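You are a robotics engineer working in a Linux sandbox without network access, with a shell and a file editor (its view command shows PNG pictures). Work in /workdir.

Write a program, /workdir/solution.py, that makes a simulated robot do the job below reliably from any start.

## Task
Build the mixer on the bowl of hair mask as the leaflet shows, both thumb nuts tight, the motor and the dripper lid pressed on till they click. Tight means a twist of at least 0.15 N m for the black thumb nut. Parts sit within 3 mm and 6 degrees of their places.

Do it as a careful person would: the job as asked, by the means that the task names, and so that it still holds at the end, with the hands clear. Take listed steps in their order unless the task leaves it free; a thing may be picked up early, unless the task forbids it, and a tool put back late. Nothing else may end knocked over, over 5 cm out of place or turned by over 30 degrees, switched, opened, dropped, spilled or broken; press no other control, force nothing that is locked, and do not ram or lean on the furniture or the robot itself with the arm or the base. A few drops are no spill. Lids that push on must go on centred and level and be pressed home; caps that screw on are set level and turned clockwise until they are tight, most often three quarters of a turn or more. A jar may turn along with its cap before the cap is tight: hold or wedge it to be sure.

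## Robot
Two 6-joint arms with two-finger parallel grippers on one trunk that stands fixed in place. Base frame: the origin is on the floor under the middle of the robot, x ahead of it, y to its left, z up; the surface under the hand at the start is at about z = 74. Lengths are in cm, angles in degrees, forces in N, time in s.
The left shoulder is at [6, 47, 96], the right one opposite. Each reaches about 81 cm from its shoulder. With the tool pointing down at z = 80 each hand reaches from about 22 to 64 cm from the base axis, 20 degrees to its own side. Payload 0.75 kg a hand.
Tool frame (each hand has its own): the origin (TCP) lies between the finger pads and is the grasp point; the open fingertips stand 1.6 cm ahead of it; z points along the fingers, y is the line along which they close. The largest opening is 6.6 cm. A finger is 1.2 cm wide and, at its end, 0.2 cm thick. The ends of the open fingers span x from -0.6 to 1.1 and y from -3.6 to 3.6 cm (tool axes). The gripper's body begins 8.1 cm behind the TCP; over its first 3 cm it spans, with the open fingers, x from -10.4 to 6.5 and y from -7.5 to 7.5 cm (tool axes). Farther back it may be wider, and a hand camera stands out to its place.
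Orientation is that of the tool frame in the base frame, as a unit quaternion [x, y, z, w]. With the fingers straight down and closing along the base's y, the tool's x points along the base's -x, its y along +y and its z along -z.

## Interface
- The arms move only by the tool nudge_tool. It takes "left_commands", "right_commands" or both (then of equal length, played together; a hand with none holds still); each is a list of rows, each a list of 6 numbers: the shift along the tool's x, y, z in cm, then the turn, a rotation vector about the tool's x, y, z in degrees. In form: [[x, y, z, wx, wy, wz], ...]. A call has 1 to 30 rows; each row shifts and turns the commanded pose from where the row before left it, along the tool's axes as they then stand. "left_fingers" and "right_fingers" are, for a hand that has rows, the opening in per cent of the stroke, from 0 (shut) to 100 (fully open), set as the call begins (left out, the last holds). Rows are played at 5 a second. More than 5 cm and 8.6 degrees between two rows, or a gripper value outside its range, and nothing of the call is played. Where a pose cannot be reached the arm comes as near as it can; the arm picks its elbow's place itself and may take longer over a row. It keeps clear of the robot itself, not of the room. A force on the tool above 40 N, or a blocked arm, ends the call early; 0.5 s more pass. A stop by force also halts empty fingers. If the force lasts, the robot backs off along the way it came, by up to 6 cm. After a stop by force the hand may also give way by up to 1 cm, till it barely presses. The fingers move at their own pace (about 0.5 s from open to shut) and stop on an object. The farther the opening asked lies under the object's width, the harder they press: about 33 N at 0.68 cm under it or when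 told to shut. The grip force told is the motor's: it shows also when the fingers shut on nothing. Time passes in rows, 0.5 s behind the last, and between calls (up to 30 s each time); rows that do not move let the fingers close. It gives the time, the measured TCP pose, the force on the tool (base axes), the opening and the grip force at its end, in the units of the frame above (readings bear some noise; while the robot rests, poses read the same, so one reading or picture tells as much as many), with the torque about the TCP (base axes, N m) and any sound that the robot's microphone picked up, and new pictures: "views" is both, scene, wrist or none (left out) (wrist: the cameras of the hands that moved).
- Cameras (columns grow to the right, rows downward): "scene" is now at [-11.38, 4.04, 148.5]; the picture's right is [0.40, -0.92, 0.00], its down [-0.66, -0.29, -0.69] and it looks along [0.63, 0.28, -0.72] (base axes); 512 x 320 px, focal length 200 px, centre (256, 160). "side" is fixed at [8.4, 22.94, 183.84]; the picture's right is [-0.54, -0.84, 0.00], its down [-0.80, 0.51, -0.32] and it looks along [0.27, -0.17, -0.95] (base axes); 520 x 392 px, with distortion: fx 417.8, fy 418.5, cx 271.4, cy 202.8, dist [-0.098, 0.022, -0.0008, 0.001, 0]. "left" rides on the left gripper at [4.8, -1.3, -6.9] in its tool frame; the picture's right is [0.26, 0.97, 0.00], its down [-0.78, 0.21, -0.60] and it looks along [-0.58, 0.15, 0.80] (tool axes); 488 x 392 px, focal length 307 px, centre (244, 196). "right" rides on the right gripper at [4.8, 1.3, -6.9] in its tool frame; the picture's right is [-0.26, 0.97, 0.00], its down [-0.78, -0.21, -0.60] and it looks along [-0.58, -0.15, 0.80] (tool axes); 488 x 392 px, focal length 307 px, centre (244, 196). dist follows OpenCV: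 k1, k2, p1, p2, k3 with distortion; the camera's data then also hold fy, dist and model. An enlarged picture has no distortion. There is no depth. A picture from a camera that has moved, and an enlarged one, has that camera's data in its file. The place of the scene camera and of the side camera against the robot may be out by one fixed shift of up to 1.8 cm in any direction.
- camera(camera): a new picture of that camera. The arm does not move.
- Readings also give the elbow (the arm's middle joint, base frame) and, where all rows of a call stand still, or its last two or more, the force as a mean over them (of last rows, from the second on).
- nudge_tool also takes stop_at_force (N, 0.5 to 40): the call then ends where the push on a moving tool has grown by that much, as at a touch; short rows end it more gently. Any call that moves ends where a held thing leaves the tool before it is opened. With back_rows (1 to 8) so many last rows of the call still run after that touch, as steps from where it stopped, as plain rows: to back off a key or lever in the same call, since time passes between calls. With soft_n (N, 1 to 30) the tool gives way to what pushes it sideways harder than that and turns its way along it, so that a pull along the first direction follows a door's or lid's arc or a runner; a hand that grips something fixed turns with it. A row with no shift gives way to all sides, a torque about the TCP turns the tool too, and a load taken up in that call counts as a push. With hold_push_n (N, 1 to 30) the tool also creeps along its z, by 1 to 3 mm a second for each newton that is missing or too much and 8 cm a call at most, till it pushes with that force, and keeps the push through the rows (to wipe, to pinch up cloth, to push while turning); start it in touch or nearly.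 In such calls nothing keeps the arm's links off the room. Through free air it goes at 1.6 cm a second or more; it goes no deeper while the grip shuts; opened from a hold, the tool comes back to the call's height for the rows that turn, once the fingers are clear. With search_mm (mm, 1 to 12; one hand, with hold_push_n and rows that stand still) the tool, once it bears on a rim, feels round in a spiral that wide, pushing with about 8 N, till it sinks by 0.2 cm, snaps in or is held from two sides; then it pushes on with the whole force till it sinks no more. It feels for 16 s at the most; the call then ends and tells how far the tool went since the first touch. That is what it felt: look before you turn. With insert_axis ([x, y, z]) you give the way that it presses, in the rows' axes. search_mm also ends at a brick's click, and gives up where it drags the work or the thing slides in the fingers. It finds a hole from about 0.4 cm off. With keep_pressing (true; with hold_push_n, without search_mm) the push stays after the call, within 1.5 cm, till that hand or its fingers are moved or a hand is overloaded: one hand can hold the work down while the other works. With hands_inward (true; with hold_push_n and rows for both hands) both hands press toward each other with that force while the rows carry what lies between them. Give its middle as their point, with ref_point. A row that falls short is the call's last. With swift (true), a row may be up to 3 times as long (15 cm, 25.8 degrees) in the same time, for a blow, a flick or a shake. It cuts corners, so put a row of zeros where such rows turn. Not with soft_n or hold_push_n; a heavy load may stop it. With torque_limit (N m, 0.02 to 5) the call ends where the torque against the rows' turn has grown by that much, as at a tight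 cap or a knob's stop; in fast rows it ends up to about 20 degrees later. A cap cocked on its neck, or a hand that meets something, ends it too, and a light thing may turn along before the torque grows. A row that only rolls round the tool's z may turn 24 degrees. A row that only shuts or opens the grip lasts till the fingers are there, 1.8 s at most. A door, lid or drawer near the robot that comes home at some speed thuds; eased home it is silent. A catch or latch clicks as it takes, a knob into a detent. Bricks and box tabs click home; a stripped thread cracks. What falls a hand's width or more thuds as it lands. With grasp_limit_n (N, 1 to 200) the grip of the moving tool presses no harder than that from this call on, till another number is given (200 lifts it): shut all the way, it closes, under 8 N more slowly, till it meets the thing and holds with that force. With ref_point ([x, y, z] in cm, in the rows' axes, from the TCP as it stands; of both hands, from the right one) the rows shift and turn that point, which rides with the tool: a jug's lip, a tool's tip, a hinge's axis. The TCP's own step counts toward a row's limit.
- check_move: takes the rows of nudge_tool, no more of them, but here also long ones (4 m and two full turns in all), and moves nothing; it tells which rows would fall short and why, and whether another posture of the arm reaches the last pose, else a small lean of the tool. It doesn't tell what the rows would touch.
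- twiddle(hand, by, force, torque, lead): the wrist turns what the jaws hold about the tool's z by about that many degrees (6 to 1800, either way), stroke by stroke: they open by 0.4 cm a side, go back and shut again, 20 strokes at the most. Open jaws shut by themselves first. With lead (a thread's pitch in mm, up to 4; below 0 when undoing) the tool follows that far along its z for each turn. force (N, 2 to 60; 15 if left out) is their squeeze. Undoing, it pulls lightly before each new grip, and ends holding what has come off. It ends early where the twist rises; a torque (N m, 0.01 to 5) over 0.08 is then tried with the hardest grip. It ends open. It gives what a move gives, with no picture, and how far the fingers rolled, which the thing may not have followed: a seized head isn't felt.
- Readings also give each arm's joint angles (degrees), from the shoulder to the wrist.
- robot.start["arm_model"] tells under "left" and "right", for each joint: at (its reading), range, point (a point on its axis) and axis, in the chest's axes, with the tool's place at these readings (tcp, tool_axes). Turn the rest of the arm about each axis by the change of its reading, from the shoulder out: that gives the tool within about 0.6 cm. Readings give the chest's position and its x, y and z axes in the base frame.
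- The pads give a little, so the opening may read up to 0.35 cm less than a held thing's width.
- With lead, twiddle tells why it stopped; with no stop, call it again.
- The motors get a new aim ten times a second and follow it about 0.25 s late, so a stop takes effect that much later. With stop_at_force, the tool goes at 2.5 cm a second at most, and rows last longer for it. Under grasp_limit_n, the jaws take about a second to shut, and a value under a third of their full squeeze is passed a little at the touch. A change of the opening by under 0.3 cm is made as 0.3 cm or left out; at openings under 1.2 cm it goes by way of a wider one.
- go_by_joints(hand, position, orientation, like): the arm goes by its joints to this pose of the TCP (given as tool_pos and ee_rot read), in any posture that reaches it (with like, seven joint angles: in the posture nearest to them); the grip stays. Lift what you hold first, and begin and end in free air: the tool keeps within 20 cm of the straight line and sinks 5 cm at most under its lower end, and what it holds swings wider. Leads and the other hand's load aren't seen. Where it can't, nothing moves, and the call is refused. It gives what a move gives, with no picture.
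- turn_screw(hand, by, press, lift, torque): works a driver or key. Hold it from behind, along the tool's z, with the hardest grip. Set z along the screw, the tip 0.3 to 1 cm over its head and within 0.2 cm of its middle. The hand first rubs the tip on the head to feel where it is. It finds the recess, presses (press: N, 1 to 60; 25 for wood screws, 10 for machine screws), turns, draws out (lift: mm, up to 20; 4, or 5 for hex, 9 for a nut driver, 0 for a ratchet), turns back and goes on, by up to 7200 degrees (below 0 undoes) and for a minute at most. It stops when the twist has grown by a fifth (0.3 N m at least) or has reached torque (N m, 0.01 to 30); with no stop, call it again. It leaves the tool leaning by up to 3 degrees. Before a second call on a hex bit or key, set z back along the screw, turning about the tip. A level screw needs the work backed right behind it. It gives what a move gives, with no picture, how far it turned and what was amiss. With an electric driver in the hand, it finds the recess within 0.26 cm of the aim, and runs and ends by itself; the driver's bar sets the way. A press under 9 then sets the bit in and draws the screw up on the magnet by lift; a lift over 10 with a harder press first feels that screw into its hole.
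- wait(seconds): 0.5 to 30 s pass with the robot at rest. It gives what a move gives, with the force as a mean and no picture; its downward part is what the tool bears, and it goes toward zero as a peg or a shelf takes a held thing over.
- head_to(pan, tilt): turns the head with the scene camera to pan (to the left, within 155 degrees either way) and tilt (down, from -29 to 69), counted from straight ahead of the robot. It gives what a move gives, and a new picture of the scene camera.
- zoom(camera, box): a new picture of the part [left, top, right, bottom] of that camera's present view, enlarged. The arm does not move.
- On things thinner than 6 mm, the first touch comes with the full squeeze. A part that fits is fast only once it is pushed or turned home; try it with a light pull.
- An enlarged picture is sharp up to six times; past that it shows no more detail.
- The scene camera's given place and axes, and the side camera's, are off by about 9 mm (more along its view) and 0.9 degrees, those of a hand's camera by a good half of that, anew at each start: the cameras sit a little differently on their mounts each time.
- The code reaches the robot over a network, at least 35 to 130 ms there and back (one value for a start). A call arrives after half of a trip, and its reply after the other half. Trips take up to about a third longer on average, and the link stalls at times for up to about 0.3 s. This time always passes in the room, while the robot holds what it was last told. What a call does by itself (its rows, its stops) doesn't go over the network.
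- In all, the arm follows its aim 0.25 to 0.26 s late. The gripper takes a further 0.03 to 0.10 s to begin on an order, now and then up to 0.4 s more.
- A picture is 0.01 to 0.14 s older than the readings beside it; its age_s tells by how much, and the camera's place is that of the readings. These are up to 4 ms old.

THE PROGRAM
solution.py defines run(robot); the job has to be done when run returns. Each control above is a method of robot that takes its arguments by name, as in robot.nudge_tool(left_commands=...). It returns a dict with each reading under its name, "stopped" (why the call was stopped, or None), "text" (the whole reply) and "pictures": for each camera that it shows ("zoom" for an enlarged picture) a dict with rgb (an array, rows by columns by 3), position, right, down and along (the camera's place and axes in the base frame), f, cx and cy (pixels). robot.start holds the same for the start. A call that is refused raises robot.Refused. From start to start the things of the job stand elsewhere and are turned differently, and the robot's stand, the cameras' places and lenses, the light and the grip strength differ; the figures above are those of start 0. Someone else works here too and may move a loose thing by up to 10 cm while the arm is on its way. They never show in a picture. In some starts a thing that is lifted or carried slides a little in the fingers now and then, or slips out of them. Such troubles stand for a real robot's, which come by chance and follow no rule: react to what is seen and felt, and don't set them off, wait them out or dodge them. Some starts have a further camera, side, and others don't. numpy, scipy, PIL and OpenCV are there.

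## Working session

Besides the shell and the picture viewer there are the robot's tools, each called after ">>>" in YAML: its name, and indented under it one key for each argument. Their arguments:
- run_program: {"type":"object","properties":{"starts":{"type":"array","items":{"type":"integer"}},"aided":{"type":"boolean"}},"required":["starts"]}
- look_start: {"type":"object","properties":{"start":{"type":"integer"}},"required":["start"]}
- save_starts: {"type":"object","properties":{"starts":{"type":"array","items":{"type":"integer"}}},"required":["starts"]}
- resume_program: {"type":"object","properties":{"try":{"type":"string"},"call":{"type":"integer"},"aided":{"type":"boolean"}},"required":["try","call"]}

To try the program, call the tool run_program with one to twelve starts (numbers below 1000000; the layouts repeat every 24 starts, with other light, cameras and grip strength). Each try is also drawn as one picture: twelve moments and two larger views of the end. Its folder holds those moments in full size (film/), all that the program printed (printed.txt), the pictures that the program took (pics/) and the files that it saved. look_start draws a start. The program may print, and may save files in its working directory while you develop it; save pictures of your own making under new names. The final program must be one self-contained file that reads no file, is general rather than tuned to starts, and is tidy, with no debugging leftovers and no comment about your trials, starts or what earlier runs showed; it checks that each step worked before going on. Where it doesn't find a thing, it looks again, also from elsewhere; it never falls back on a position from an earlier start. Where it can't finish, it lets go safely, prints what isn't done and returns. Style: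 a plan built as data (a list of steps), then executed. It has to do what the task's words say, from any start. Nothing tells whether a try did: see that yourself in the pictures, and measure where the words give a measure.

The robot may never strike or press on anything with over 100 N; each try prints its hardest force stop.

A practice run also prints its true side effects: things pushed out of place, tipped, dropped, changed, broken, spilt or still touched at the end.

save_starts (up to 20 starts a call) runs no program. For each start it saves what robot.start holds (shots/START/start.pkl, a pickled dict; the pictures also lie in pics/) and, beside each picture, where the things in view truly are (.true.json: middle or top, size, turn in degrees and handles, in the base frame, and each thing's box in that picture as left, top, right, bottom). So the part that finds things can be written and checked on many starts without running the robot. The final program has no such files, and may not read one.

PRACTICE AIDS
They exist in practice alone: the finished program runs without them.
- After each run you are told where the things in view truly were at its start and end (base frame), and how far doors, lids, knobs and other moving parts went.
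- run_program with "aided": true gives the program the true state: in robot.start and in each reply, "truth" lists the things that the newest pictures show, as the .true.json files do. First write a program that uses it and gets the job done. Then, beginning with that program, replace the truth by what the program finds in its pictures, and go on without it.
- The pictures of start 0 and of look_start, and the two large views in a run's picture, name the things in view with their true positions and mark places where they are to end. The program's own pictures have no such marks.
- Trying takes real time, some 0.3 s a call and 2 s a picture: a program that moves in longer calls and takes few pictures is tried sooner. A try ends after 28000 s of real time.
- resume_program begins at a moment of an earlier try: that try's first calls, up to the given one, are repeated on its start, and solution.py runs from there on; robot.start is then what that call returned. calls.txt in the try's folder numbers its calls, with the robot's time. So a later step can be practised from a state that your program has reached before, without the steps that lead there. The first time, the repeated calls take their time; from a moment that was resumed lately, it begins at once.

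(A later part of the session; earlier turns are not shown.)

```bash
cd /workdir && cat src/h_table.py src/h_takestock.py
```

```text
# ---------------------------------------------------------------- the bench: what stands where, and looking at it

PICTURE = np.array([488.0, 392.0])
WRIST_FOCUS = 306.6
PARKED = {"left": (-20, -15, 100, 0, 85), "right": (-5, -15, 100, 0, 85)}
TABLE = (Shape(box((20, 130), (-120, 130), (60, TABLE_Z))), shift())


class Mishap(Exception):
    """A step went wrong in a way that another try may mend."""


class Lost(Mishap):
    """A thing is not where it was thought to be."""

    def __init__(self, thing):
        super().__init__(f"the {thing.kind.name} is not where it was thought to be")
        self.thing = thing


class Bench:
    def __init__(self, robot):
        self.robot, self.belief = robot, Belief()
        self.left, self.right = self.arms = [Arm(robot, self.belief, side) for side in ("left", "right")]
        self.left.mate, self.right.mate = self.right, self.left
        picture = robot.head_to(pan=12, tilt=50)["pictures"]["scene"]
        self.head = Node(self.belief, None, camera_frame(picture), doubt((1.3, 1.3, 1.5), 0.9))
        self.things = [Thing(self.belief, kind) for kind in STOCK]
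        self.boards, self.bowl = self.all(*BOARDS), self.all(BOWL)[0]
        self.fitted, self.done = {"bowl": self.bowl}, set()

    def all(self, *kinds):
        return [thing for thing in self.things if thing.kind in kinds]

    def bodies(self, *without):
        """Everything that a hand must keep clear of, but for what the hands carry."""
        return [t.body for t in self.things if t not in without and t.parent not in self.arms] + [TABLE]

    def screens(self, thing):
        return [arm.body for arm in self.arms] + [t.screen for t in self.things if t is not thing and not t.missing]

    def over_board(self, points):
        """How far within a board's edge each point lies; negative beside the boards."""
        inside = [PLANK.hull.max(0)[:2] - np.abs(carry(inverse(board.frame), points)[:, :2]) for board in self.boards]
        return np.max(np.min(inside, -1), 0)

    # looking

    def overview(self):
        """One large picture of the bench, pieced together from enlarged ones of the scene camera."""
        wide = View(self.robot.camera(camera="scene")["pictures"]["scene"], self.head.frame)
        corners = np.clip(wide.project(list(product((23, 78), (-44, 74), (TABLE_Z, 84)))), 0, wide.size)
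        tile = np.array([16, 10]) * round(wide.f / 36)
        counts = np.minimum(np.ceil(np.ptp(corners, axis=0) / tile).astype(int), wide.size // tile)
        first = np.clip((corners.min(0) + corners.max(0) - counts * tile) / 2, 0, wide.size - counts * tile).astype(int)

        def enlarged(corner):
            picture = self.robot.zoom(camera="scene", box=np.r_[corner, corner + tile].tolist())["pictures"]["zoom"]
            rgb, (x, y) = np.asarray(picture["rgb"]), corner
            wanted, given = (cv2.GaussianBlur(part.astype(np.float32) + 4, (0, 0), 5) for part in (
                wide.rgb[y:y + tile[1], x:x + tile[0]], cv2.resize(rgb, tile.tolist(), interpolation=cv2.INTER_AREA)))
            return dict(picture, rgb=np.clip(rgb * cv2.resize(wanted / given, rgb.shape[1::-1]), 0, 255).astype(np.uint8))

        tiles = [[enlarged(first + tile * (i, j)) for i in range(counts[0])] for j in range(counts[1])]
        return View(dict(tiles[0][0], rgb=np.vstack([np.hstack([t["rgb"] for t in row]) for row in tiles])), self.head.frame)

    def snap(self, arm, things=(), most=5.0):
        """A picture from the hand's camera, enlarged so far that the things still fit in."""
        middle, half = PICTURE / 2, PICTURE / 2
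        if things:
            pixels = []
            for thing in things:
                local = carry(inverse(arm.camera.frame) @ thing.frame, thing.kind.shape.hull)
                most = min(most, max(thing.kind.finest * local[:, 2].mean() / WRIST_FOCUS, 1))
                unsure = self.unsureness(arm, thing, thing.centre)[1]
                margin = 6 + 2.5 * np.sqrt(np.trace(unsure[:3, :3]) / 2) * WRIST_FOCUS / max(local[:, 2].min(), 4)
                flat = local[:, :2] / np.maximum(local[:, 2:], 1) * WRIST_FOCUS + PICTURE / 2
                pixels += [flat.min(0) - margin, flat.max(0) + margin]
            low, high = np.clip([np.min(pixels, 0), np.max(pixels, 0)], 0, PICTURE)
            half = PICTURE / 2 * np.clip(((high - low) / PICTURE).max(), 1 / most, 1)
            middle = np.clip((low + high) / 2, half, PICTURE - half)
        picture = self.robot.zoom(camera=arm.side, box=np.r_[middle - half, middle + half].tolist())["pictures"]["zoom"]
        arm.note_picture(picture)
        return View(picture, arm.camera.frame)

    def unsureness(self, arm, node, pivot, across=np.inf):
        """How a node moves against the hand's camera with the belief's figures, and the covariance of that.

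        The fewer pixels the node spans, the less its size in the picture tells about its distance."""
        slopes = node.motion(pivot) - arm.camera.motion(pivot)
        ray = pivot - arm.camera.frame[:3, 3]
        jitter = doubt((0.015, 0.015, (0.004 + 1.2 / across) * length(ray)), 0.15, rotation_of(turn_between(UP, ray)))
        return slopes, slopes @ self.belief.cov @ slopes.T + jitter

    def match(self, view, kind, frame, unsure):
        """The best fit of a part's edges within its uncertainty."""
        shape, firm = kind.shape, np.linalg.inv(unsure)
        axis, scale = frame[:3, 2], view.scale(carry(frame, shape.centre))
        sideways = np.sqrt(np.linalg.eigvalsh(view.frame[:3, :2].T @ unsure[:3, :3] @ view.frame[:3, :2])[-1])
        spin = np.sqrt(axis @ unsure[3:, 3:] @ axis)
        lean = np.sqrt(max(np.trace(unsure[3:, 3:]) - spin ** 2, 0) / 2)
        pace = min(kind.period / 3, 40 / shape.half[0]) if kind.period else 360
        count = int(min(2.5 * spin, kind.period / 2) / pace + 0.4)
        starts = [frame @ turn(2, k * pace) for k in range(-count, count + 1)]
        if lean > 8:
            leans = np.vstack([np.zeros((1, 2))] + [ring(15 * k, 6 * k) for k in range(1, int(lean / 7.5) + 1)])
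            starts = [nudged(start, np.r_[0, 0, 0, frame[:3, :2] @ way], carry(frame, shape.centre)) for start in starts for way in leans]
        ray = carry(frame, shape.centre) - view.eye
        deep, swell = np.sqrt(unit(ray) @ unsure[:3, :3] @ unit(ray)), 6 * length(ray) / (shape.radius * scale)
        count = int(min(2.5 * deep / swell, 3))
        starts = [shift(*unit(ray) * k * max(swell, 0.8 * deep)) @ start for start in starts for k in range(-count, count + 1)]
        if 2.5 * sideways * scale > 8 or len(starts) > 5:
            stride = 2 if sideways * scale < 30 else 4
            starts = [found for _, found in sorted((view.slide(shape, start, 3 * sideways * scale, stride) for start in starts),
                                                   key=lambda slid: -slid[0])[:3]] + [frame]
        loose = scale * (min(sideways, 0.1) + np.radians(min(lean, 6)) * shape.radius + 0.01 * np.sqrt(np.trace(unsure[:3, :3])) * shape.radius)
        reaches = (20, 14, 8, 5, 3, 2) if loose > 10 else (12, 8, 4, 2) if loose > 4 else (7, 4, 2)
        fits = [fit_edges([view], shape, start, firm, reaches, frame) for start in starts]
        away = [difference(fit.frame, frame, shape.centre) for fit in fits]
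        return max(zip(fits, away), key=lambda pair: pair[0].score - 0.004 * pair[1] @ firm @ pair[1])[0]

    def measure(self, arm, view, thing):
        """Finds a thing in a picture and takes that into the belief.

        Gives the score of the match, 0 if the thing isn't there, and None where too little of it can be seen."""
        view.frame, view.screens = arm.camera.frame, self.screens(thing)
        scale = view.scale(thing.centre)
        slopes, unsure = self.unsureness(arm, thing, thing.centre, 2 * thing.kind.shape.radius * scale)
        if thing.missing or view.outline(*thing.body)[3].sum() < 12 + min(0.6 * scale * np.sqrt(np.trace(unsure[:3, :3])), 30):
            return None
        fit = self.match(view, thing.kind, thing.frame, unsure)
        step = difference(fit.frame, thing.frame, thing.kind.shape.centre)
        surprise = step @ np.linalg.solve(unsure, step)
        if fit.score - 0.003 * max(surprise - 12, 0) < thing.kind.least or surprise > 60:
            return 0 if fit.seen > 60 else None
        self.belief.absorb(slopes, unsure, step, fit.spread)
        return fit.score - 0.002 * surprise

    def measure_fingers(self, arm, view):
        """The fingers in a picture tell how the camera sits on the hand."""
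        shape, view.frame, view.screens = fingertips(round(arm.gap, 2)), arm.camera.frame, []
        slopes, unsure = self.unsureness(arm, arm, carry(arm.frame, shape.centre))
        fit = self.match(view, Kind("fingers", shape), arm.frame, unsure)
        if fit.score > 0.52:
            self.belief.absorb(slopes, unsure, difference(fit.frame, arm.frame, shape.centre), fit.spread)

    def find(self, arm, view, thing):
        """Measures a thing that may have moved, a little or else a good deal."""
        for position, angle in ((0.05, 1.0), (0.3, 4.0), (1.0, 12.0), (2.0, 25.0)):
            thing.stir(position, angle)
            found = self.measure(arm, view, thing)
            if found != 0:
                break
        return found

    def look(self, arm, thing, also=(), most=5.0):
        """Takes a picture of a thing and tells whether it was found. Other things in it are measured too."""
        view = self.snap(arm, [thing], most)
        found = self.find(arm, view, thing)
        for other in also:
            self.measure(arm, view, other)
        return found

    # moving about

    def clearance(self, arm, postures, gap=None, limit=3.0, without=()):
        """For each posture, how far the arm, its hand and its load stay from everything."""
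        balls = hand_balls(round(max(arm.gap, gap or 0), 1))
        if arm.load:
            balls = np.vstack([balls, spread_balls(arm.load.local, filling_of(arm.load.kind))])
        balls = np.concatenate([spread_balls(arm.tool_at(postures), balls), arm.limb_balls(postures)], -2)
        others = [arm.mate.body] + ([arm.mate.load.body] if arm.mate.load else [])
        limbs = arm.mate.limb_balls(arm.mate.joints)
        large = balls[..., balls.reshape(-1, balls.shape[-2], 4)[0, :, 3] > 2, None, :]
        apart = (np.linalg.norm(large[..., :3] - limbs[:, :3], axis=-1) - large[..., 3] - limbs[:, 3]).min((-1, -2))
        return np.minimum(room_for(balls, self.bodies(*without) + others, limit), apart)

    def route(self, arm, goal, gap=None):
        """Postures to pass on the way to a goal posture, and by how much that way falls short of a safe distance."""
        options = []
        for first, last in sorted(product((0, 6, 12, 20, 28), repeat=2), key=sum):
            corners = np.array([arm.joints, arm.raised(arm.joints, first), arm.raised(goal, last), goal])
            if np.isfinite(strain(corners[1:3][[first > 0, last > 0]])).all():
                counts = [int(np.abs(b - a) @ (0.5, 0.5, 0.4, 0.15, 0.2, 0.08)) + 1 for a, b in zip(corners, corners[1:])]
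                way = np.vstack([np.linspace(a, b, n, endpoint=False) for a, b, n in zip(corners, corners[1:], counts)] + [goal])
                room, tips = self.clearance(arm, way, gap), arm.tool_at(way)[:, :3, 3]
                ends = [room[k] + 0.25 * np.linalg.norm(tips - tips[k], axis=1) - 0.2 for k in (0, -1)]
                options.append(((np.minimum(np.minimum(*ends), 2.5) - room).max(), corners[1:]))
                if options[-1][0] <= 0:
                    break
        short, corners = min(options, key=lambda option: option[0])
        return corners, short

    def travel(self, arm, goal, gap=None, pace=1.2):
        """Takes the arm to a posture by a free way."""
        arm.anchor()
        corners, short = self.route(arm, goal, gap)
        if short > 1.5:
            raise Mishap(f"no free way for the {arm.side} arm")
        if arm.follow(corners, pace, 2, gap=gap):
            raise Mishap(f"the {arm.side} arm was stopped on its way")

    def park(self, arm):
        goal = np.r_[PARKED[arm.side], np.clip(arm.joints[5], -90, 90)]
        if np.abs(arm.joints - goal)[:3].max() > 5:
            self.travel(arm, goal)

    def vantages(self, arm, point, distance):
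        """Postures from which the hand's camera sees a point well, the easiest first."""
        tools = np.array([turn(2, heading) @ turn(1, 180 + tilt) @ turn(2, roll - heading) for tilt in (0, 15, 30, 45, 60)
                          for heading in range(0, 360, 45 if tilt else 360) for roll in range(0, 360, 30)])
        sight = carry(arm.lens, distance * unit(np.array([0, -0.25, 1])))
        tools[:, :3, 3] = point - tools[:, :3, :3] @ sight
        postures = arm.solve(tools)
        cost = strain(postures) + 4 * (1 + unit(point - (tools @ arm.lens)[:, :3, 3])[:, 2]) ** 2 + np.abs(postures - arm.joints)[:, 3:].max(1) / 400
        order = np.argsort(cost)[:min(np.isfinite(cost).sum(), 120)]
        return postures[order][self.clearance(arm, postures[order], STROKE, 4.0) > 3.5]

    def tour(self, arm, point, distance, count):
        """Takes the hand's camera to see a point, each time from another side."""
        options = self.vantages(arm, point, distance)
        sights = unit((arm.tool_at(options) @ arm.lens)[:, :3, 3] - point)
        cost = np.linspace(0, 1, len(options))
        for _ in range(min(count, len(options))):
            best = cost.argmin()
            self.travel(arm, options[best], STROKE)
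            yield
            cost += 3 * np.maximum(1 - np.linalg.norm(sights - sights[best], axis=1) / 0.6, 0)
            cost += np.abs(options - options[best]).max(1) / 150

    def inspect(self, arm, thing, views=1):
        """Measures a thing and its neighbours from above, and from other sides if need be."""
        near = [t for t in self.things if t is not thing and t.root is thing.root]
        seen = 0
        for _ in self.tour(arm, thing.centre, 15 + thing.kind.shape.radius, views + 2):
            seen += bool(self.look(arm, thing, near, 4.0 if seen else 2.0))
            if seen == views:
                break
        if not seen:
            raise Lost(thing)


# ---------------------------------------------------------------- finding the things

LIKELY = 0.25
LEAFLET_PLACES = list(product((72, 88), (0, 16, 32)))
GAPS = (6.6, 5.0, 3.6, 6.6, 4.3, 5.8, 6.6, 3.0)


def ground(bench, thing, frame, camera):
    """Takes a sighting into the belief: the thing rests on a board or on the table, and flat if it is clear of all edges."""
    kind, eye = thing.kind, camera.frame[:3, 3]

    def lowered(frame, level):
        ray = carry(frame, kind.shape.centre) - eye
        return shift(*ray * (level - carry(frame, kind.shape.hull)[:, 2].min()) / ray[2]) @ frame

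    raised = lowered(frame, BOARD_Z)
    inside = bench.over_board(carry(raised, np.vstack([kind.shape.centre, kind.shape.hull])))
    level = BOARD_Z if kind not in STEADY and inside[0] > 0 and (inside.min() > 0 or abs(wrap(tilt_of(frame), 90)) < 8) else TABLE_Z
    if kind in STEADY or (inside.min() > 0.7 or inside.max() < -0.9) and abs(wrap(tilt_of(frame), 180)) < 12:
        frame = nudged(frame, np.r_[0, 0, 0, turn_between(frame[:3, 2], UP * frame[2, 2])], carry(frame, kind.shape.centre))
        height, lean = (0.04, 0.25) if kind.keyed else (0.25, 3.0)
    else:
        height, lean = 0.4, 3.0 if kind.keyed else 9.0
    spin = 50 if kind is BOWL else 4 if kind.keyed else 30 if tilt_of(frame) < 12 else 9
    thing.put(lowered(frame, level), camera, (0.4, 0.4, height), (lean, lean, spin))


def look_for(bench, camera, view, thing, places, radius, guesses):
    view.frame, view.screens = camera.frame, bench.screens(thing)
    found = sightings(view, thing.kind, places, radius, guesses)
    for seen in found:
        seen.score -= 0.08 * sum(length(seen.frame[:2, 3] - place) < 3 for place in thing.false_places)
    best = max(found, key=lambda seen: seen.score, default=None)
    if best and best.score > LIKELY - 0.1 * thing.kind.keyed:
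        ground(bench, thing, best.frame, camera)


def review(bench, camera, view):
    """Checks the loose parts that a picture should show, and then looks for all that is missing."""
    view.frame = camera.frame
    for thing in bench.things:
        if thing.parent is None and not thing.missing and thing.kind not in STEADY:
            view.screens = []
            whole = view.outline(*thing.body)[3].sum()
            view.screens = bench.screens(thing)
            if view.holds(view.project(carry(thing.frame, thing.kind.shape.hull))).all() and view.outline(*thing.body)[3].sum() > 0.75 * whole:
                thing.missing = True
                look_for(bench, camera, view, thing, [thing.centre], 2.0, [thing.frame])
    spacing = 16 if camera is bench.head else 6
    places = [(x, y) for x in range(23 + spacing // 2, 73, spacing) for y in range(-46 + spacing // 2, 80, spacing)]
    for thing in bench.things:
        if thing.missing:
            guesses = [bench.boards[0].frame @ PIN_IN_HOLDER] * (thing.kind is PIN)
            look_for(bench, camera, view, thing, LEAFLET_PLACES if thing.kind is LEAFLET else places, 0.6 * spacing, guesses)


def search(bench, thing):
    """Looks for a missing thing with the hands' cameras, first where it was last seen or where its like lie."""
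    last = thing.centre if thing.centre[2] > 50 else bench.boards[thing.kind in (BEATER, BUSH, LID)].centre
    points = sorted(product((32, 46, 60), range(-34, 72, 15), (BOARD_Z,)), key=lambda point: length(last - point))
    for point in map(np.array, points):
        arm = bench.left if point[1] > 5 else bench.right
        if thing.missing and not arm.load:
            bench.park(arm.mate)
            for _ in bench.tour(arm, point, 21, 1):
                review(bench, arm.camera, bench.snap(arm))
    if thing.missing:
        raise Mishap(f"the {thing.kind.name} is not to be found")


def look_over(bench):
    for arm in bench.arms:
        bench.park(arm)
    review(bench, bench.head, bench.overview())


def calibrate(bench, arm, targets):
    """Looks at large things from postures far apart, and so learns the errors of the arm and its camera."""
    looks, before = [], bench.belief.cov.copy()
    for gap, thing in zip(GAPS, [thing for thing in targets if not thing.missing] * len(GAPS)):
        options = bench.vantages(arm, thing.centre, 15 + 1.2 * thing.kind.shape.radius, True)
        if len(options):
            apart = [np.linalg.norm((options - joints) * (1, 1, 1, 1, 1, 0.5), axis=1) for joints, *_ in looks]
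            bench.travel(arm, options[np.min(apart, 0).argmax() if looks else 0], gap)
            view = bench.snap(arm)
            looks.append((arm.joints, arm.gap, view))

    def take_in(first, least):
        """Goes through the looks from one of them on. Gives how well they agree with each other."""
        agreement = 0.0
        for arm.joints, arm.gap, view in looks[first:] + looks[:first]:
            bench.measure_fingers(arm, view)
            view.frame, view.screens = arm.camera.frame, [arm.body]
            shown = {thing: view.outline(*thing.body)[3].sum() for thing in bench.all(BOWL, LID, COVER, MOTOR, *BOARDS)}
            for thing in sorted(shown, key=shown.get, reverse=True):
                if shown[thing] > least:
                    agreement += max((bench.measure(arm, view, thing) or 0) - 0.3, 0) * shown[thing]
        return agreement

    def tried(first):
        with bench.belief.trial():
            return take_in(first, 130)

    first = max(range(len(looks)), key=tried, default=0)
    take_in(first, 130)
    bench.belief.cov = before
    take_in(first, 60)
    arm.note(arm.reply)
    bench.park(arm)


def survey(bench, step):
    look_over(bench)
    for thing in bench.all(*STEADY):
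        if thing.missing:
            search(bench, thing)
    calibrate(bench, bench.right, bench.all(COVER, MOTOR))
    calibrate(bench, bench.left, bench.all(BOWL, LID))
    for thing in bench.things:
        if thing.missing:
            search(bench, thing)


def identify(bench, arm, thing):
    """Looks closely at a loose part from two sides, to be sure of how it lies."""
    looks, guesses = [], []
    for _ in bench.tour(arm, thing.centre, 15 + thing.kind.shape.radius, 2):
        if not looks:
            review(bench, arm.camera, bench.snap(arm))
        if thing.missing:
            raise Lost(thing)
        view = bench.snap(arm, [thing], 2.5)
        view.screens = bench.screens(thing)
        looks.append((arm.joints, view))
        for seen in sightings(view, thing.kind, [thing.centre], 1.2, [thing.frame], 2)[:3]:
            if all(length(other[:3, 2] - seen.frame[:3, 2]) > 0.15 for _, other in guesses):
                guesses.append((arm.joints, seen.frame))

    def adopt(guess):
        arm.joints, frame = guess
        ground(bench, thing, frame, arm.camera)
        return [bench.measure(arm, view, thing) or 0 for arm.joints, view in looks]

    def tried(guess):
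        with bench.belief.trial():
            return sum(adopt(guess)) + 0.03 * (tilt_of(thing.frame) < 35)

    if not guesses or not any(adopt(max(guesses, key=tried))):
        raise Lost(thing)
```

```bash
cd /workdir && cat src/i_ways.py src/j_hands.py
```

```text
# ---------------------------------------------------------------- ways to bring a part to its seat

BACK = 3.5          # how far the open hand stands back from a part before and after it holds it
LIFT = 3.0
PASS_COST = 5.0
STAGE_COST = 6.0


def reach_costs(bench, arm, thing, holds, widths, frame, rise):
    """What it costs to take or leave a part at a frame with each of the holds; infinite where it can't be done."""
    tools = frame @ inverse(holds)
    postures = arm.solve(np.array([tools, shift(z=rise) @ tools, tools @ shift(z=-BACK)]))
    cost = np.where(np.abs(postures - postures[0]).max((0, -1)) < 40, strain(postures).max(0), np.inf)
    bodies = bench.bodies(thing)
    for width in np.unique(widths):
        open_hand, places = hand_balls(opening(width)), np.argwhere(np.isfinite(cost) & (widths == width)[:, None])
        for first in range(0, len(places), 150):
            some = tuple(places[first:first + 150].T)
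            room = room_for(spread_balls(tools[some], open_hand), bodies)
            for moved in (tools[some] @ shift(z=-BACK / 2), tools[some] @ shift(z=-BACK), shift(z=rise / 2) @ tools[some]):
                free = room > 0.1
                room[free] = np.minimum(room[free], room_for(spread_balls(moved[free], open_hand), bodies))
            cost[some] += pinch_cost(room)
    return cost


def easiest(bench, thing, grips, onward=0.0):
    """The arm, the hold and the width with which a hand gets to a thing most easily."""
    costs = np.array([reach_costs(bench, arm, thing, grips.holds, grips.width, thing.frame, 1.0) for arm in bench.arms])
    costs += grips.cost[:, None] + onward
    if np.isinf(costs.min()):
        raise Mishap(f"no way to get at the {thing.kind.name}")
    side, grip, spin = cheapest(costs)
    return bench.arms[side], grips.holds[grip, spin], grips.width[grip]


def free_spots(bench, thing, count=4):
    """Level places within both arms' reach where a part can stand upright for a while."""
    shape, spots = thing.kind.shape, []
    known = np.vstack([carry(frame, body.hull)[:, :2] for body, frame in (t.body for t in bench.boards + [bench.bowl])])
    planes = ConvexHull(known).equations
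    foot = np.c_[shape.hull[:, :2] * (1 + 0.6 / shape.half[0]), np.zeros(len(shape.hull))][::1 + len(shape.hull) // 60]
    others = [t.screen for t in bench.things if t is not thing]
    for x, y, yaw in product(np.arange(24, 58, 1.5), np.arange(-20, 21, 1.5), range(0, 360, 45) if thing.kind.keyed else (0,)):
        far = max(length(arm.foot[:2, 3] - (x, y)) for arm in bench.arms)
        frame = shift(x, y) @ turn(2, yaw) @ shift(*-shape.centre[:2])
        rim = carry(frame, foot)
        if far < 68 and (planes @ (x, y, 1)).max() < -0.5 * shape.half[0]:
            on = bench.over_board(rim) > 0
            if on.all() or not on.any():
                frame[2, 3] = BOARD_Z if on.any() else TABLE_Z
                balls = spread_balls(frame, filling_of(thing.kind))
                room = room_for(np.c_[balls[:, :2], np.maximum(balls[:, 2], BOARD_Z + 1.8), balls[:, 3]], others, 4.0)
                if room > 1.0:
                    spots.append((far - 1.5 * room, frame))
    chosen = []
    for _, frame in sorted(spots, key=lambda spot: spot[0]):
        if all(length(difference(frame, other) * (1, 1, 1, 0, 0, 0.04)) > 4 for other in chosen):
            chosen.append(frame)
    return chosen[:count]


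class Ways:
    """For each arm and grip, the cost of the rest of a part's way: straight to its seat, by the other hand, or by a stop on the bench."""

    def __init__(self, bench, thing, step):
        self.bench, self.thing, self.step, self.grips = bench, thing, step, grips_of(thing.kind)
        self.rest = {arm: self.seat_costs(arm, self.grips.holds, self.grips.width).min((0, 2)) for arm in bench.arms}
        self.spots = None

    def costs_at(self, arm, frame, holds=None, lift=LIFT):
        widths = self.grips.width if holds is None else np.array([arm.width])
        return reach_costs(self.bench, arm, self.thing, self.grips.holds if holds is None else holds, widths, frame, lift)

    def seat_costs(self, arm, holds, widths):
        base, slant = self.bench.fitted[self.step.base].frame, np.degrees(np.arccos(np.clip(-holds[:, :1, 2, 2], -1, 1)))
        usable = slant[:, 0] < self.step.slant
        costs = np.full((len(self.step.seats),) + holds.shape[:2], np.inf)
        for cost, seat in zip(costs, self.step.seats):
            if usable.any():
                cost[usable] = reach_costs(self.bench, arm, self.thing, holds[usable], widths[usable], base @ seat, self.step.entry + 2)
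        return costs + 2 * (slant / max(self.step.slant, 30)) ** 2

    def widen(self):
        """Takes in the ways that need more than one grip."""
        if self.spots is None:
            arms, passes = self.bench.arms, passes_of(self.thing.kind)
            frames = free_spots(self.bench, self.thing) if self.thing.kind.stands else []
            stops = [{arm: self.costs_at(arm, frame).min(1) for arm in arms} for frame in frames]
            for _ in range(3):
                onward = [STAGE_COST + min((stop[arm] + self.grips.cost + self.rest[arm]).min() for arm in arms) for stop in stops]
                for arm in arms:
                    passed = PASS_COST + (passes + self.grips.cost + self.rest[arm.mate]).min(1)
                    self.rest[arm] = np.min([self.rest[arm], passed, *[stop[arm] + rest for stop, rest in zip(stops, onward)]], 0)
            self.spots = list(zip(frames, onward))

    def first_grip(self, lift):
        """The arm, the hold and the width with which to take the part from where it is."""
        taking = [self.costs_at(arm, self.thing.frame, lift=lift) + self.grips.cost[:, None] for arm in self.bench.arms]
        for _ in range(2):
            costs = np.array([cost + self.rest[arm][:, None] for cost, arm in zip(taking, self.bench.arms)])
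            if costs.min() > PASS_COST + 3:
                self.widen()
        if np.isinf(costs.min()):
            raise Mishap(f"no way to take the {self.thing.kind.name}")
        side, grip, spin = cheapest(costs)
        return self.bench.arms[side], self.grips.holds[grip, spin], self.grips.width[grip]

    def next_move(self, arm):
        """What the arm that holds the part does next: ("fit", seat), ("stage", frame) or ("pass", holds and widths)."""
        spins = SPINS[:1] if self.thing.kind.keyed else SPINS
        holds = (self.thing.local @ spins)[None]
        costs = self.seat_costs(arm, holds, np.array([arm.width]))[:, 0]
        seat, spin = cheapest(costs)
        moves = [(costs.min(), "fit", self.step.seats[seat] @ spins[spin].T)]
        if costs.min() > PASS_COST + 3:
            self.widen()
            for frame, onward in self.spots:
                costs = self.costs_at(arm, frame, holds)[0]
                moves.append((costs.min() + onward, "stage", frame @ spins[costs.argmin()].T))
            if not self.thing.kind.keyed:
                costs = pinch_cost(room_to_pass(self.grips, self.thing.local, arm.width, 2))
                costs += (self.grips.cost + self.rest[arm.mate])[:, None]
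                best = [np.unravel_index(k, costs.shape) for k in np.argsort(costs, None)[:8] if np.isfinite(costs.flat[k])]
                moves.append((costs.min() + PASS_COST, "pass", [(self.grips.holds[k, 2 * s], self.grips.width[k]) for k, s in best]))
        cost, *move = min(moves, key=lambda option: option[0])
        if np.isinf(cost):
            raise Mishap(f"no way to bring the {self.thing.kind.name} to its place")
        return move


# ---------------------------------------------------------------- taking, passing and setting down

MEETING_POINTS = ((32, -6, 102), (36, -12, 100), (28, 0, 106), (36, -4, 110))


def unspun(thing, like):
    """The thing's frame, turned about its own axis to lie like another frame, unless its turn matters."""
    return thing.frame if thing.kind.keyed else thing.frame @ turn(2, yaw_of(inverse(thing.frame) @ like))


def close_on(arm, thing, width):
    """Shuts the fingers on a thing, which rides with the hand from then on."""
    arm.fingers(0)
    if not width - 0.55 < arm.gap < width + 0.3:
        withdraw(arm, opening(width))
        thing.loosen(0.5, 8)
        raise Mishap(f"the fingers did not get the {thing.kind.name}")
    local = inverse(arm.frame) @ thing.frame
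    handle = carry(local, (*thing.kind.handle, 0))
    between = handle + local[:3, 2] * ((PAD - handle) @ local[:3, 2])
    local = shift(0, -between[1]) @ local
    thing.attach(arm, local, np.zeros((6, 6)))
    arm.load, arm.width, arm.grasp = thing, width, arm.gap
    thing.stir(0.12, 3.0)


def check_load(bench, arm):
    """Makes sure that the hand still has its part, and finds how it lies there."""
    thing = arm.load
    if arm.gap < 0.2:
        let_go(arm, STROKE)
        raise Lost(thing)
    if not bench.look(arm, thing):
        raise Mishap(f"the {thing.kind.name} can't be made out in the hand")


def let_go(arm, gap=None, parent=None):
    """Opens the fingers; the thing stays where it is."""
    thing, frame = arm.load, arm.load.frame
    arm.fingers(opening(arm.width) if gap is None else gap)
    arm.load = None
    thing.attach(parent, frame if parent is None else inverse(parent.frame) @ frame, doubt(0.15, 3.0))


def reach_for(bench, arm, thing, hold, width):
    """Brings the open fingers round a thing."""
    planned = thing.frame

    def goal(back=0.0):
        return unspun(thing, planned) @ inverse(hold) @ shift(z=-back)

    bench.park(arm.mate)
    bench.travel(arm, arm.solve(goal(BACK)), opening(width))
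    if not bench.look(arm, thing):
        raise Lost(thing)
    postures = arm.solve(np.array([goal(1.8), goal()]))
    moved = length(difference(thing.frame, planned, thing.kind.shape.centre)[:3])
    if moved > 1.5 or np.isinf(strain(postures)).any() or bench.clearance(arm, postures, without=[thing]).min() < 0:
        raise Mishap(f"the {thing.kind.name} lies otherwise than it seemed")
    arm.glide(goal(1.8))
    arm.settle(goal(1.5), within=0.08)
    arm.glide(goal(), 0.3, free=False)


def withdraw(arm, gap):
    arm.fingers(gap)
    arm.glide(arm.frame @ shift(z=-BACK), 0.4, free=False)


def pick(bench, arm, thing, hold, width, lift):
    reach_for(bench, arm, thing, hold, width)
    close_on(arm, thing, width)
    arm.glide(shift(z=lift) @ arm.frame, 0.4, free=False)
    check_load(bench, arm)


def stage(bench, arm, frame):
    """Sets the held part down."""
    thing = arm.load
    bench.travel(arm, arm.solve(shift(z=LIFT) @ frame @ inverse(thing.local)))
    check_load(bench, arm)
    tool = frame @ inverse(thing.local)
    arm.settle(shift(z=0.7) @ tool, within=0.1)
    arm.glide(shift(z=-0.15) @ tool, 0.2, free=False)
    let_go(arm)
    thing.attach(None, frame, doubt((0.3, 0.3, 0.05), (1.0, 1.0, 5.0)))
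    arm.glide(arm.frame @ shift(z=-BACK), free=False)


def put_down(bench, arm):
    """Lays a part on a free place however it hangs in the hand, and takes it as missing."""
    thing = arm.load
    lowest = min(carry(frame, shape.hull)[:, 2].min() for shape, frame in (thing.body, arm.body))
    hanging = shift(*-thing.centre[:2], 0.2 - lowest) @ arm.frame
    tools = np.array([shift(*carry(spot, thing.kind.shape.centre)[:2], spot[2, 3]) @ SPINS @ hanging for spot in free_spots(bench, thing, 8)])
    if len(tools):
        postures = arm.solve(np.array([tools, shift(z=5) @ tools]))
        cost = strain(postures).max(0) + pinch_cost(bench.clearance(arm, postures[0].reshape(-1, 6), without=bench.boards), 0.05).reshape(len(tools), -1)
        if np.isfinite(cost.min()):
            bench.travel(arm, postures[1][cheapest(cost)])
            arm.glide(tools[cheapest(cost)], 0.2, free=False)
            let_go(arm)
            arm.glide(arm.frame @ shift(z=-BACK), free=False)
            thing.missing = True


def meeting(bench, giver, options):
    """Postures in which the two hands can meet, for the first of the taker's holds that allows it."""
    taker, thing = giver.mate, giver.load
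    turns = np.array([turn(2, heading) @ turn(1, 180 - tilt) @ turn(2, roll) for tilt in (15, 40, 65, 90, 115)
                      for heading in giver.mirror * np.arange(30, 151, 30) for roll in range(0, 360, 30)])
    tools = np.concatenate([shift(*(point - carry(frame @ thing.local, thing.kind.shape.centre))) @ frame[None]
                            for point in MEETING_POINTS for frame in turns])
    for hold, width in options:
        others = tools @ thing.local @ inverse(hold)
        mine, theirs = giver.solve(np.array([tools, tools @ shift(z=-5)])), taker.solve(np.array([others, others @ shift(z=-5)]))
        facing = np.maximum(0.5 - taker.mirror * others[:, 1, 2], 0) + np.maximum(0.5 - giver.mirror * tools[:, 1, 2], 0)
        cost = strain(mine).max(0) + strain(theirs).max(0) + 3 * facing
        cost += (np.abs(mine[0] - mine[1]).max(1) / 25) ** 2 + (np.abs(theirs[0] - theirs[1]).max(1) / 25) ** 2
        for k in np.argsort(cost)[:30]:
            balls = np.vstack([spread_balls(tools[k], hand_balls(STROKE)), spread_balls(others[k] @ shift(z=-5), hand_balls(STROKE))])
            if cost[k] < 4 and room_for(balls, bench.bodies(), 3.0) > 2.5:
                return mine[0, k], hold, width
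    raise Mishap(f"the hands find no way to pass the {thing.kind.name}")


def hand_over(bench, giver, options):
    taker, thing = giver.mate, giver.load
    joints, hold, width = meeting(bench, giver, options)
    bench.travel(giver, joints)
    planned = thing.frame

    def goal(back=0.0):
        return unspun(thing, planned) @ inverse(hold) @ shift(z=-back)

    bench.travel(taker, taker.solve(goal(5)), min(width + LEEWAY + 0.2, STROKE))
    check_load(bench, giver)
    for back in (2.5, 1.2):
        bench.look(taker, thing)
        taker.glide(goal(back))
    taker.settle(goal(1.2), within=0.06)
    taker.glide(goal(), 0.3, free=False)
    close_on(taker, thing, width)
    giver.load = None
    giver.fingers(min(giver.width + LEEWAY + 0.2, STROKE))
    giver.glide(giver.frame @ shift(z=-5), 0.3, free=False)
    check_load(bench, taker)
    bench.park(giver)
```

```bash
cd /workdir && cat src/k_fit.py src/m_job.py
```

```text
# ---------------------------------------------------------------- fitting a part

PROBES = np.vstack([ring(0.12, 4, 45), ring(0.22, 8), ring(0.34, 8, 22)])
STEP_DOWN = 0.45
THREAD = 0.72       # how far above its seat a nut takes the thread
PITCH = 0.1
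NUT_DEPTH = TIP + 0.85
NUT_GAP = 3.6
SWING = 156.0       # how far the hand rolls to either side in a stroke
TIGHT = 0.25        # readings of the twist, which hold some friction too
WELL_TIGHT = 0.36
LID_PLAY = 8.5      # how far the lid can turn on the bowl before the beaters hold it


def seat_error(thing, seat):
    """How far a part is from a frame in the room: sideways, upward and in angle."""
    miss = inverse(seat) @ thing.frame
    return length(miss[:2, 3]), float(miss[2, 3]), max(tilt_of(miss), abs(yaw_of(miss)) * thing.kind.keyed)


def check_seat(bench, arm, thing, proud=0.0):
    """Makes sure that a part sits where it belongs, or at most so much higher."""
    def sits():
        aside, above, angle = seat_error(thing, thing.parent.frame @ thing.seat)
        return aside < 0.35 and above < proud + 0.3 and angle < 6

    bench.look(arm, thing.parent)
    if not (bench.look(arm, thing) and sits()):
        bench.inspect(arm, thing, 2)
        if not sits():
            raise Mishap(f"the {thing.kind.name} does not sit right")


class Descent:
    """The way of a held part down on to its seat."""

    def __init__(self, bench, arm, step, seat):
        self.bench, self.arm, self.step, self.seat = bench, arm, step, seat
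        self.thing, self.base = arm.load, bench.fitted[step.base]
        self.aside = np.zeros(2)

    def tool(self, height):
        place = self.base.frame @ self.seat @ shift(z=height)
        if self.step.guide:
            shaft = self.bench.fitted[self.step.guide].frame
            top = carry(shaft, (0, 0, min(carry(inverse(shaft), place[:3, 3])[2], BEATER.shape.hull[:, 2].max())))
            place = shift(*(top - place[:3, 3])[:2] * np.clip((height - 0.6) / (self.step.entry - 1.2), 0, 1)) @ place
        return shift(*self.aside) @ place @ inverse(self.thing.local)

    @property
    def height(self):
        return seat_error(self.thing, self.base.frame @ self.seat)[1]

    def hover(self, height, within=0.04):
        self.arm.glide(self.tool(height))
        self.arm.settle(self.tool(height), self.thing.local[:3, 3], within)

    def line_up(self):
        bench, arm = self.bench, self.arm
        self.hover(self.step.entry + 2.0, 0.1)
        check_load(bench, arm)
        if bench.look(arm, self.base, [t for t in bench.fitted.values() if t is not self.base]) == 0:
            raise Lost(self.base)
        if np.isinf(strain(arm.solve(self.tool(0)))) or length(difference(self.tool(self.step.entry + 2.0), arm.frame)[:3]) > 2:
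            raise Mishap(f"the {self.thing.kind.name} is not over its place")
        self.hover(self.step.entry + 0.3)

    def sink(self, height):
        """Goes down toward a height, and tells whether the way was free."""
        if self.arm.glide(self.tool(height), 0.15, free=False):
            raise Mishap(f"the {self.thing.kind.name} was stopped on its way down")
        return self.height - height < (0.25 if self.arm.push > 5.5 else 0.8)

    def feel_down(self, end=0.0):
        """Lowers the part step by step. Where it is held up, lifts it a little and tries again a hair to the side."""
        probes, aim = list(PROBES), self.height
        while self.height > end + 0.15:
            aim = max(min(aim, self.height) - STEP_DOWN, min(end - 0.2, aim - 0.15))
            if not self.sink(aim):
                aim = self.height
                if aim < end + 0.28:
                    break
                self.arm.glide(self.tool(aim + 0.3), 0.3, free=False)
                if not probes:
                    self.arm.glide(self.tool(self.step.entry + 1), 0.3, free=False)
                    raise Mishap(f"the {self.thing.kind.name} does not go on")
                self.aside = probes.pop(0)
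                self.arm.settle(self.tool(aim + 0.2), self.thing.local[:3, 3], 0.04, 2)

    def release(self):
        self.arm.glide(self.tool(self.height), 0.2, free=False)
        sunk = min(self.height, 0)
        let_go(self.arm, parent=self.base)
        self.thing.local = shift(z=-sunk) @ self.thing.local
        self.arm.glide(self.arm.frame @ shift(z=-BACK), 0.4, free=False)


def lay(descent):
    descent.line_up()
    descent.feel_down()
    descent.sink(-0.25)
    descent.release()


def press_till_click(arm, tool, point, forces):
    """Presses down harder and harder, unless the fingers slip. Tells whether a click was heard."""
    def clicked():
        return "snap" in arm.heard or "click" in arm.heard

    for force in forces:
        if clicked() or arm.frame[2, 3] < tool[2, 3] - 0.6 or arm.press(tool, -UP, force, point):
            break
    return clicked()


def snap_on(descent):
    arm, thing = descent.arm, descent.thing
    descent.line_up()
    arm.heard = ""
    descent.feel_down(0.12)
    thing.clicked = press_till_click(arm, descent.tool(0.1), thing.local[:3, 3], (10, 15, 19, 23, 26, 29))
    descent.release()


def press_home(bench, step):
    """Presses a part that has not clicked yet with the fingertips, from above."""
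    thing = bench.fitted[step.base]
    if not thing.clicked:
        bench.inspect(bench.left, thing)
        gap, top = thing.kind.face
        holds = np.array([shift(0.34 + 0.5 * np.sign(pitch), 0, TIP + 0.3) @ turn(1, 180 + pitch) @ shift(z=-top) @ SPINS
                          for pitch in (0, 12, -12, 24, -24)])
        arm, hold, width = easiest(bench, thing, Grips(holds, np.full(5, gap - 2 * LEEWAY), np.array([0, 0.3, 0.3, 0.8, 0.8])))
        reach_for(bench, arm, thing, hold, width)
        arm.heard, tool = "", arm.frame @ shift(z=0.3)
        thing.clicked = press_till_click(arm, tool, (0, 0, TIP), (8, 20, 26, 30, 33, 36, 40, 45))
        arm.glide(tool @ shift(z=-BACK), 0.3, free=False)
        check_seat(bench, arm, thing)
        if not thing.clicked:
            raise Mishap(f"no click of the {thing.kind.name} was heard")


def tighten(arm):
    """Bears down and turns on in small steps while the twist grows. Gives the greatest twist."""
    twists = [0.0]
    while arm.rolled < SWING + 10 and twists[-1] < WELL_TIGHT and (len(twists) < 6 or max(twists[-4:]) > max(twists[:-4]) + 0.04):
        arm.play([[0, 0, float(np.clip((11 - arm.push) / 35, -0.1, 0.2)), 0, 0, 0], [0, 0, 0, 0, 0, 3], STILL, STILL])
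        twists.append(arm.twist)
    arm.aim = arm.joints
    return max(twists)


def over_nut(arm, nut, height):
    """The posture in which the hand takes a nut on its stud, rolled back for a stroke."""
    joints = arm.solve(nut.parent.frame @ nut.seat @ shift(z=height + NUT_DEPTH) @ turn(1, 180))
    return np.r_[joints[:5], -arm.mirror * SWING]


def stroke(arm, nut, tool, height):
    """Turns a nut as far as the wrist goes, or till it is tight, and lets go. Gives its new height and the twist."""
    arm.press(tool, -UP, 7, PAD)
    twist = 0.0
    for _ in range(12):
        if twist < TIGHT and arm.rolled < SWING - 5 and arm.roll(SWING - arm.rolled, 24 if height > 0.3 else 7, torque_limit=0.1):
            twist = tighten(arm)
    height = max(height - PITCH * (arm.rolled + SWING) / 360, 0)
    nut.local = nut.seat @ shift(z=height)
    arm.follow([np.r_[over_nut(arm, nut, height)[:5], arm.joints[5]]], 0.3, 2, False, gap=NUT_GAP)
    return height, twist


def start_nut(descent):
    arm, nut = descent.arm, descent.thing
    descent.seat = descent.seat @ turn(2, SWING + arm.rolled)
    arm.roll(-SWING - arm.rolled)
    descent.line_up()
    descent.hover(descent.step.entry)
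    tool, arm.load = descent.tool(THREAD), None
    nut.attach(descent.base, nut.seat, doubt((0.1, 0.1, 0.3), 2.0))
    stroke(arm, nut, tool, THREAD)
    withdraw(arm, NUT_GAP)


def tighten_nut(bench, step):
    """Runs a nut down its stud stroke by stroke, and turns it tight."""
    nut, twist = bench.fitted[step.base], 0.0
    arm = min(bench.arms, key=lambda arm: strain(over_nut(arm, nut, BACK)))
    bench.park(arm.mate)
    bench.travel(arm, over_nut(arm, nut, BACK), NUT_GAP)
    bench.look(arm, nut.parent, bench.all(COVER))
    if not bench.look(arm, nut):
        bench.inspect(arm, nut)
        bench.travel(arm, over_nut(arm, nut, BACK), NUT_GAP)
    height = float(np.clip((nut.local - nut.seat)[2, 3], 0, THREAD))
    arm.glide(arm.tool_at(over_nut(arm, nut, height)), 0.3)
    for _ in range(12):
        tool = arm.tool_at(over_nut(arm, nut, height))
        arm.settle(tool, PAD, 0.08, 2)
        arm.fingers(0)
        if not 1.6 < arm.gap < 2.5:
            break
        height, twist = stroke(arm, nut, tool, height)
        if twist >= TIGHT:
            break
        arm.roll(-SWING - arm.rolled)
    withdraw(arm, NUT_GAP)
    nut.loosen((0.02, 0.02, 0.3), 0.1)
    check_seat(bench, arm, nut)
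    if twist < TIGHT:
        raise Mishap("the thumb nut does not get tight")


def square_lid(bench, step):
    """Tightening drags the lid round on the bowl; takes the cover by its collar and turns it back."""
    lid, cover = bench.fitted["lid"], bench.fitted["cover"]
    for attempt in range(4):
        bench.inspect(bench.left, cover)
        askew = yaw_of(inverse(lid.seat) @ lid.local)
        slipped = askew - np.clip(askew, -LID_PLAY, LID_PLAY)
        bench.bowl.local, lid.local = bench.bowl.local @ turn(2, slipped), turn(2, -slipped) @ lid.local
        if abs(askew) < 2.5:
            return
        if attempt < 3:
            arm, hold, width = easiest(bench, cover, grips_of(COVER))
            reach_for(bench, arm, cover, hold, width)
            arm.fingers(0)
            move = bench.bowl.frame @ lid.seat @ inverse(lid.frame)
            arm.glide(move @ arm.frame, 0.1, free=False)
            arm.settle(bench.bowl.frame @ lid.seat @ cover.local @ inverse(hold), PAD, 0.08, 1)
            withdraw(arm, opening(width))
            lid.attach(bench.bowl, lid.seat, doubt((0.15, 0.15, 0.05), (0.3, 0.3, 3.0)))
    raise Mishap("the lid stays askew")


# ---------------------------------------------------------------- the job


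def stud_strain(bench, frame):
    """How awkward it is to turn the nuts, were the bowl at this frame."""
    tools = np.array([[frame @ shift(*xy, z) @ turn(1, 180) for z in (15, 19.5)] for xy in STUDS])
    return np.min([strain(arm.solve(tools) * (1, 1, 1, 1, 1, 0)).max(1) for arm in bench.arms], 0).max()


def draw_bowl_near(bench, step):
    """Where the hands can't get straight over the nuts, draws the bowl nearer by its rim."""
    bowl = bench.bowl
    for _ in range(3):
        if stud_strain(bench, bowl.frame) < 0.4:
            return
        bench.inspect(bench.left, bowl)
        others = [t.body for t in bench.things if t.root is not bowl]
        wall = np.array([(*xy, z, 0.3) for radius, z in ((6.1, 0.4), (6.5, 2.5), (7, 5), (7.5, 8.5)) for xy in ring(radius, 48)])
        options = []
        for way in (shift(x, y) for x in np.arange(-20, 0.1, 1.0) for y in np.arange(-10, 14.1, 1.0)):
            if (way @ bowl.frame)[0, 3] > 37 and stud_strain(bench, shift(0.7, -0.7) @ way @ bowl.frame) < 0.3:
                sweep = np.array([shift(*share * way[:3, 3]) @ bowl.frame for share in (0.25, 0.5, 0.75, 1)])
                room = room_for(spread_balls(sweep, wall), others, 2.0).min()
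                options += [(length(way[:3, 3]) - 1.5 * room, way)] * bool(room > 0.3)
        if not options:
            raise Mishap("there is no room to draw the bowl nearer")
        way = min(options, key=lambda option: option[0])[1]
        side = turn(2, np.degrees(np.arctan2(way[1, 3], way[0, 3])) - yaw_of(bowl.frame)) @ shift(7.5, 0, 8.4)
        holds = inverse(np.array([side @ turn(1, 180 + lean) @ turn(2, np.array([90, -90])) for lean in (6, 13, 20)]))
        onward = reach_costs(bench, bench.left, bowl, holds, np.full(3, 1.2), way @ bowl.frame, 1.0)
        arm, hold, width = easiest(bench, bowl, Grips(holds, np.full(3, 1.2), np.array([0, 0.4, 1.0])), onward)
        reach_for(bench, arm, bowl, hold, width)
        arm.fingers(0)
        start = arm.frame
        arm.glide(way @ start, 0.12, free=False)
        bowl.local = shift(*(arm.frame - start)[:2, 3]) @ bowl.local
        bowl.loosen((0.5, 0.5, 0.01), (0.01, 0.01, 8))
        arm.relax()
        withdraw(arm, opening(width))
        bench.inspect(arm, bowl, 2)
    if stud_strain(bench, bowl.frame) >= 0.4:
        raise Mishap("the bowl stays too far away")


def bring(bench, thing, step):
    """Takes a part from where it lies to the hand that can fit it. Gives that arm and the seat."""
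    ways = Ways(bench, thing, step)
    for _ in range(8):
        arm = next((arm for arm in bench.arms if arm.load), None)
        if arm is None:
            arm = bench.left if thing.centre[1] > 3 else bench.right
            bench.park(arm.mate)
            if thing.parent is None:
                identify(bench, arm, thing)
            else:
                bench.inspect(arm, thing, 2)
            lift = max(thing.kind.lift, step.entry + 0.5 if thing.parent else 0)
            arm, hold, width = ways.first_grip(lift)
            pick(bench, arm, thing, hold, width, lift)
        move, target = ways.next_move(arm)
        if move == "fit":
            return arm, target
        {"stage": stage, "pass": hand_over}[move](bench, arm, target)
    raise Mishap(f"the {thing.kind.name} does not get to its place")


def mount(bench, step):
    """Fetches a part and puts it on its seat."""
    spare = [thing for thing in bench.all(step.kind) if thing not in bench.fitted.values()]
    thing = min(spare, key=lambda t: (t.parent is None, t.missing, t.tries, length(t.centre - bench.bowl.centre)))
    thing.tries += 1
    if thing.missing:
        search(bench, thing)
    if not any(arm.load for arm in bench.arms):
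        bench.park(bench.right)
        bench.inspect(bench.left, bench.fitted[step.base])
    arm, thing.seat = bring(bench, thing, step)
    descent = Descent(bench, arm, step, thing.seat)
    bench.park(arm.mate)
    bench.travel(arm, arm.solve(descent.tool(step.entry + 2)))
    step.finish(descent)
    check_seat(bench, arm, thing, step.proud)
    bench.fitted[step.name] = thing
    if step.kind is LID and thing.seat[0, 0] < 0:
        bench.fitted["beater 1"], bench.fitted["beater 2"] = bench.fitted["beater 2"], bench.fitted["beater 1"]


@dataclass
class Step:
    name: str
    action: object
    base: str = "bowl"    # the fitted part that carries the new one, or that the step works on
    kind: Kind = None
    seats: tuple = ()     # the new part's frame in its base's; either one where there are two
    entry: float = 0.0    # how far above its seat it first may touch
    finish: object = lay
    proud: float = 0.0    # how far above its seat it may stay for now
    slant: float = 110    # the greatest angle between the hand and the part's axis
    guide: str = ""       # the shaft that it slides down on
    tries: int = 8
    vital: bool = True    # the work can't go on without it


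PLAN = [
    Step("survey of the bench", survey, tries=3),
    Step("bowl within reach", draw_bowl_near, tries=1, vital=False),
    *[Step(f"beater {n}", mount, "bowl", BEATER, (shift(*xy, 1.3),), 2.5) for n, xy in enumerate(SHAFTS, 1)],
    Step("bowl within reach, with the beaters out of its way", draw_bowl_near, tries=3, vital=False),
    Step("lid", mount, "bowl", LID, (shift(z=9.3), shift(z=9.3) @ turn(2, 180)), 3.8),
    *[Step(f"bush {n}", mount, "lid", BUSH, (shift(*xy, -0.49),), 3.0, guide=f"beater {n}") for n, xy in enumerate(SHAFTS, 1)],
    *[Step(f"orange gear {n}", mount, "lid", ORANGE, (shift(*xy, 0.91),), 1.6, guide=f"beater {n}") for n, xy in enumerate(SHAFTS, 1)],
    Step("blue gear", mount, "lid", BLUE, (shift(*DRIVE, 0.9),), 2.4),
    Step("cover", mount, "lid", COVER, (shift(),), 4.2, proud=0.1),
    Step("thumb nut 1", mount, "lid", NUT, (shift(*STUDS[0], 3.26),), 0.9, start_nut, THREAD, 5),
    Step("thumb nut 1 tight", tighten_nut, "thumb nut 1", tries=4),
    Step("thumb nut 2", mount, "lid", NUT, (shift(*STUDS[1], 3.26),), 0.9, start_nut, THREAD, 5),
    Step("thumb nut 2 tight", tighten_nut, "thumb nut 2", tries=4),
    Step("thumb nut 1 still tight", tighten_nut, "thumb nut 1", tries=3, vital=False),
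    Step("lid square on the bowl", square_lid, tries=2, vital=False),
    Step("motor", mount, "cover", MOTOR, (shift(*DRIVE, 3.26),), 1.6, snap_on, 0.2, 50),
    Step("motor clicked", press_home, "motor", tries=2, vital=False),
    Step("dripper", mount, "lid", DRIPPER, (shift(*SPOUT, -1.2),), 1.2),
    Step("dripper lid", mount, "dripper", CAP, (shift(z=5.7),), 0.5, snap_on, 0.2, 50),
    Step("dripper lid clicked", press_home, "dripper lid", tries=2, vital=False),
    Step("drip pin", mount, "dripper lid", PIN, (shift(z=1.5 - 5.52),), 5.6),
]


def lose(bench, thing):
    """Gives a thing up as missing, unless others ride on it that would hide it."""
    if all(t.parent is not thing or t.kind is BEATER for t in bench.things):
        fallen = shift(z=TABLE_Z - carry(thing.frame, thing.kind.shape.hull)[:, 2].min()) @ thing.frame
        thing.false_places.append(fallen[:2, 3])
        thing.attach(None, fallen, doubt(1.0, 10.0))
        thing.missing = True
        for name in [name for name, fitted in bench.fitted.items() if fitted is thing is not bench.bowl]:
            del bench.fitted[name]
            bench.done.discard(name)


def recover(bench, mishap, start_anew):
    """Gets the hands clear after a mishap, and finds again what was lost."""
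    for arm in bench.arms:
        thing = arm.load
        if thing:
            arm.fingers(0)
            if arm.gap < 0.2:
                let_go(arm, opening(arm.width))
                lose(bench, thing)
        above = arm.raised(arm.joints, 4)
        if bench.clearance(arm, arm.joints[None])[0] < min(1.5, bench.clearance(arm, above[None])[0]):
            arm.follow([above], 0.3, free=False)
    if isinstance(mishap, Lost) and mishap.thing.parent not in bench.arms:
        lose(bench, mishap.thing)
    for arm in bench.arms:
        if arm.load and start_anew:
            put_down(bench, arm)
    if start_anew or any(thing.missing for thing in bench.things):
        look_over(bench)
    if bench.bowl.missing:
        search(bench, bench.bowl)


def execute(bench, plan):
    """Works through the plan, always at the first step that isn't done. Gives the names of the steps that failed."""
    setbacks, passed_over = Counter(), []
    while todo := [step for step in plan if step.name not in bench.done and step.name not in passed_over]:
        step = todo[0]
        try:
            step.action(bench, step)
            bench.done.add(step.name)
        except (Mishap, bench.robot.Refused) as mishap:
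            print(f"{step.name}: {mishap}")
            setbacks[step.name] += 1
            with suppress(Mishap, bench.robot.Refused):
                recover(bench, mishap, setbacks[step.name] % 3 == 0)
            if setbacks[step.name] >= step.tries:
                if step.vital:
                    break
                passed_over.append(step.name)
    return [step.name for step in plan if step.name not in bench.done]


def run(robot):
    bench = Bench(robot)
    undone = execute(bench, PLAN)
    for arm in bench.arms:
        with suppress(Mishap, robot.Refused):
            if arm.load:
                put_down(bench, arm)
            bench.park(arm)
    print("Not done: " + ", ".join(undone) if undone else "The mixer is built.")
```

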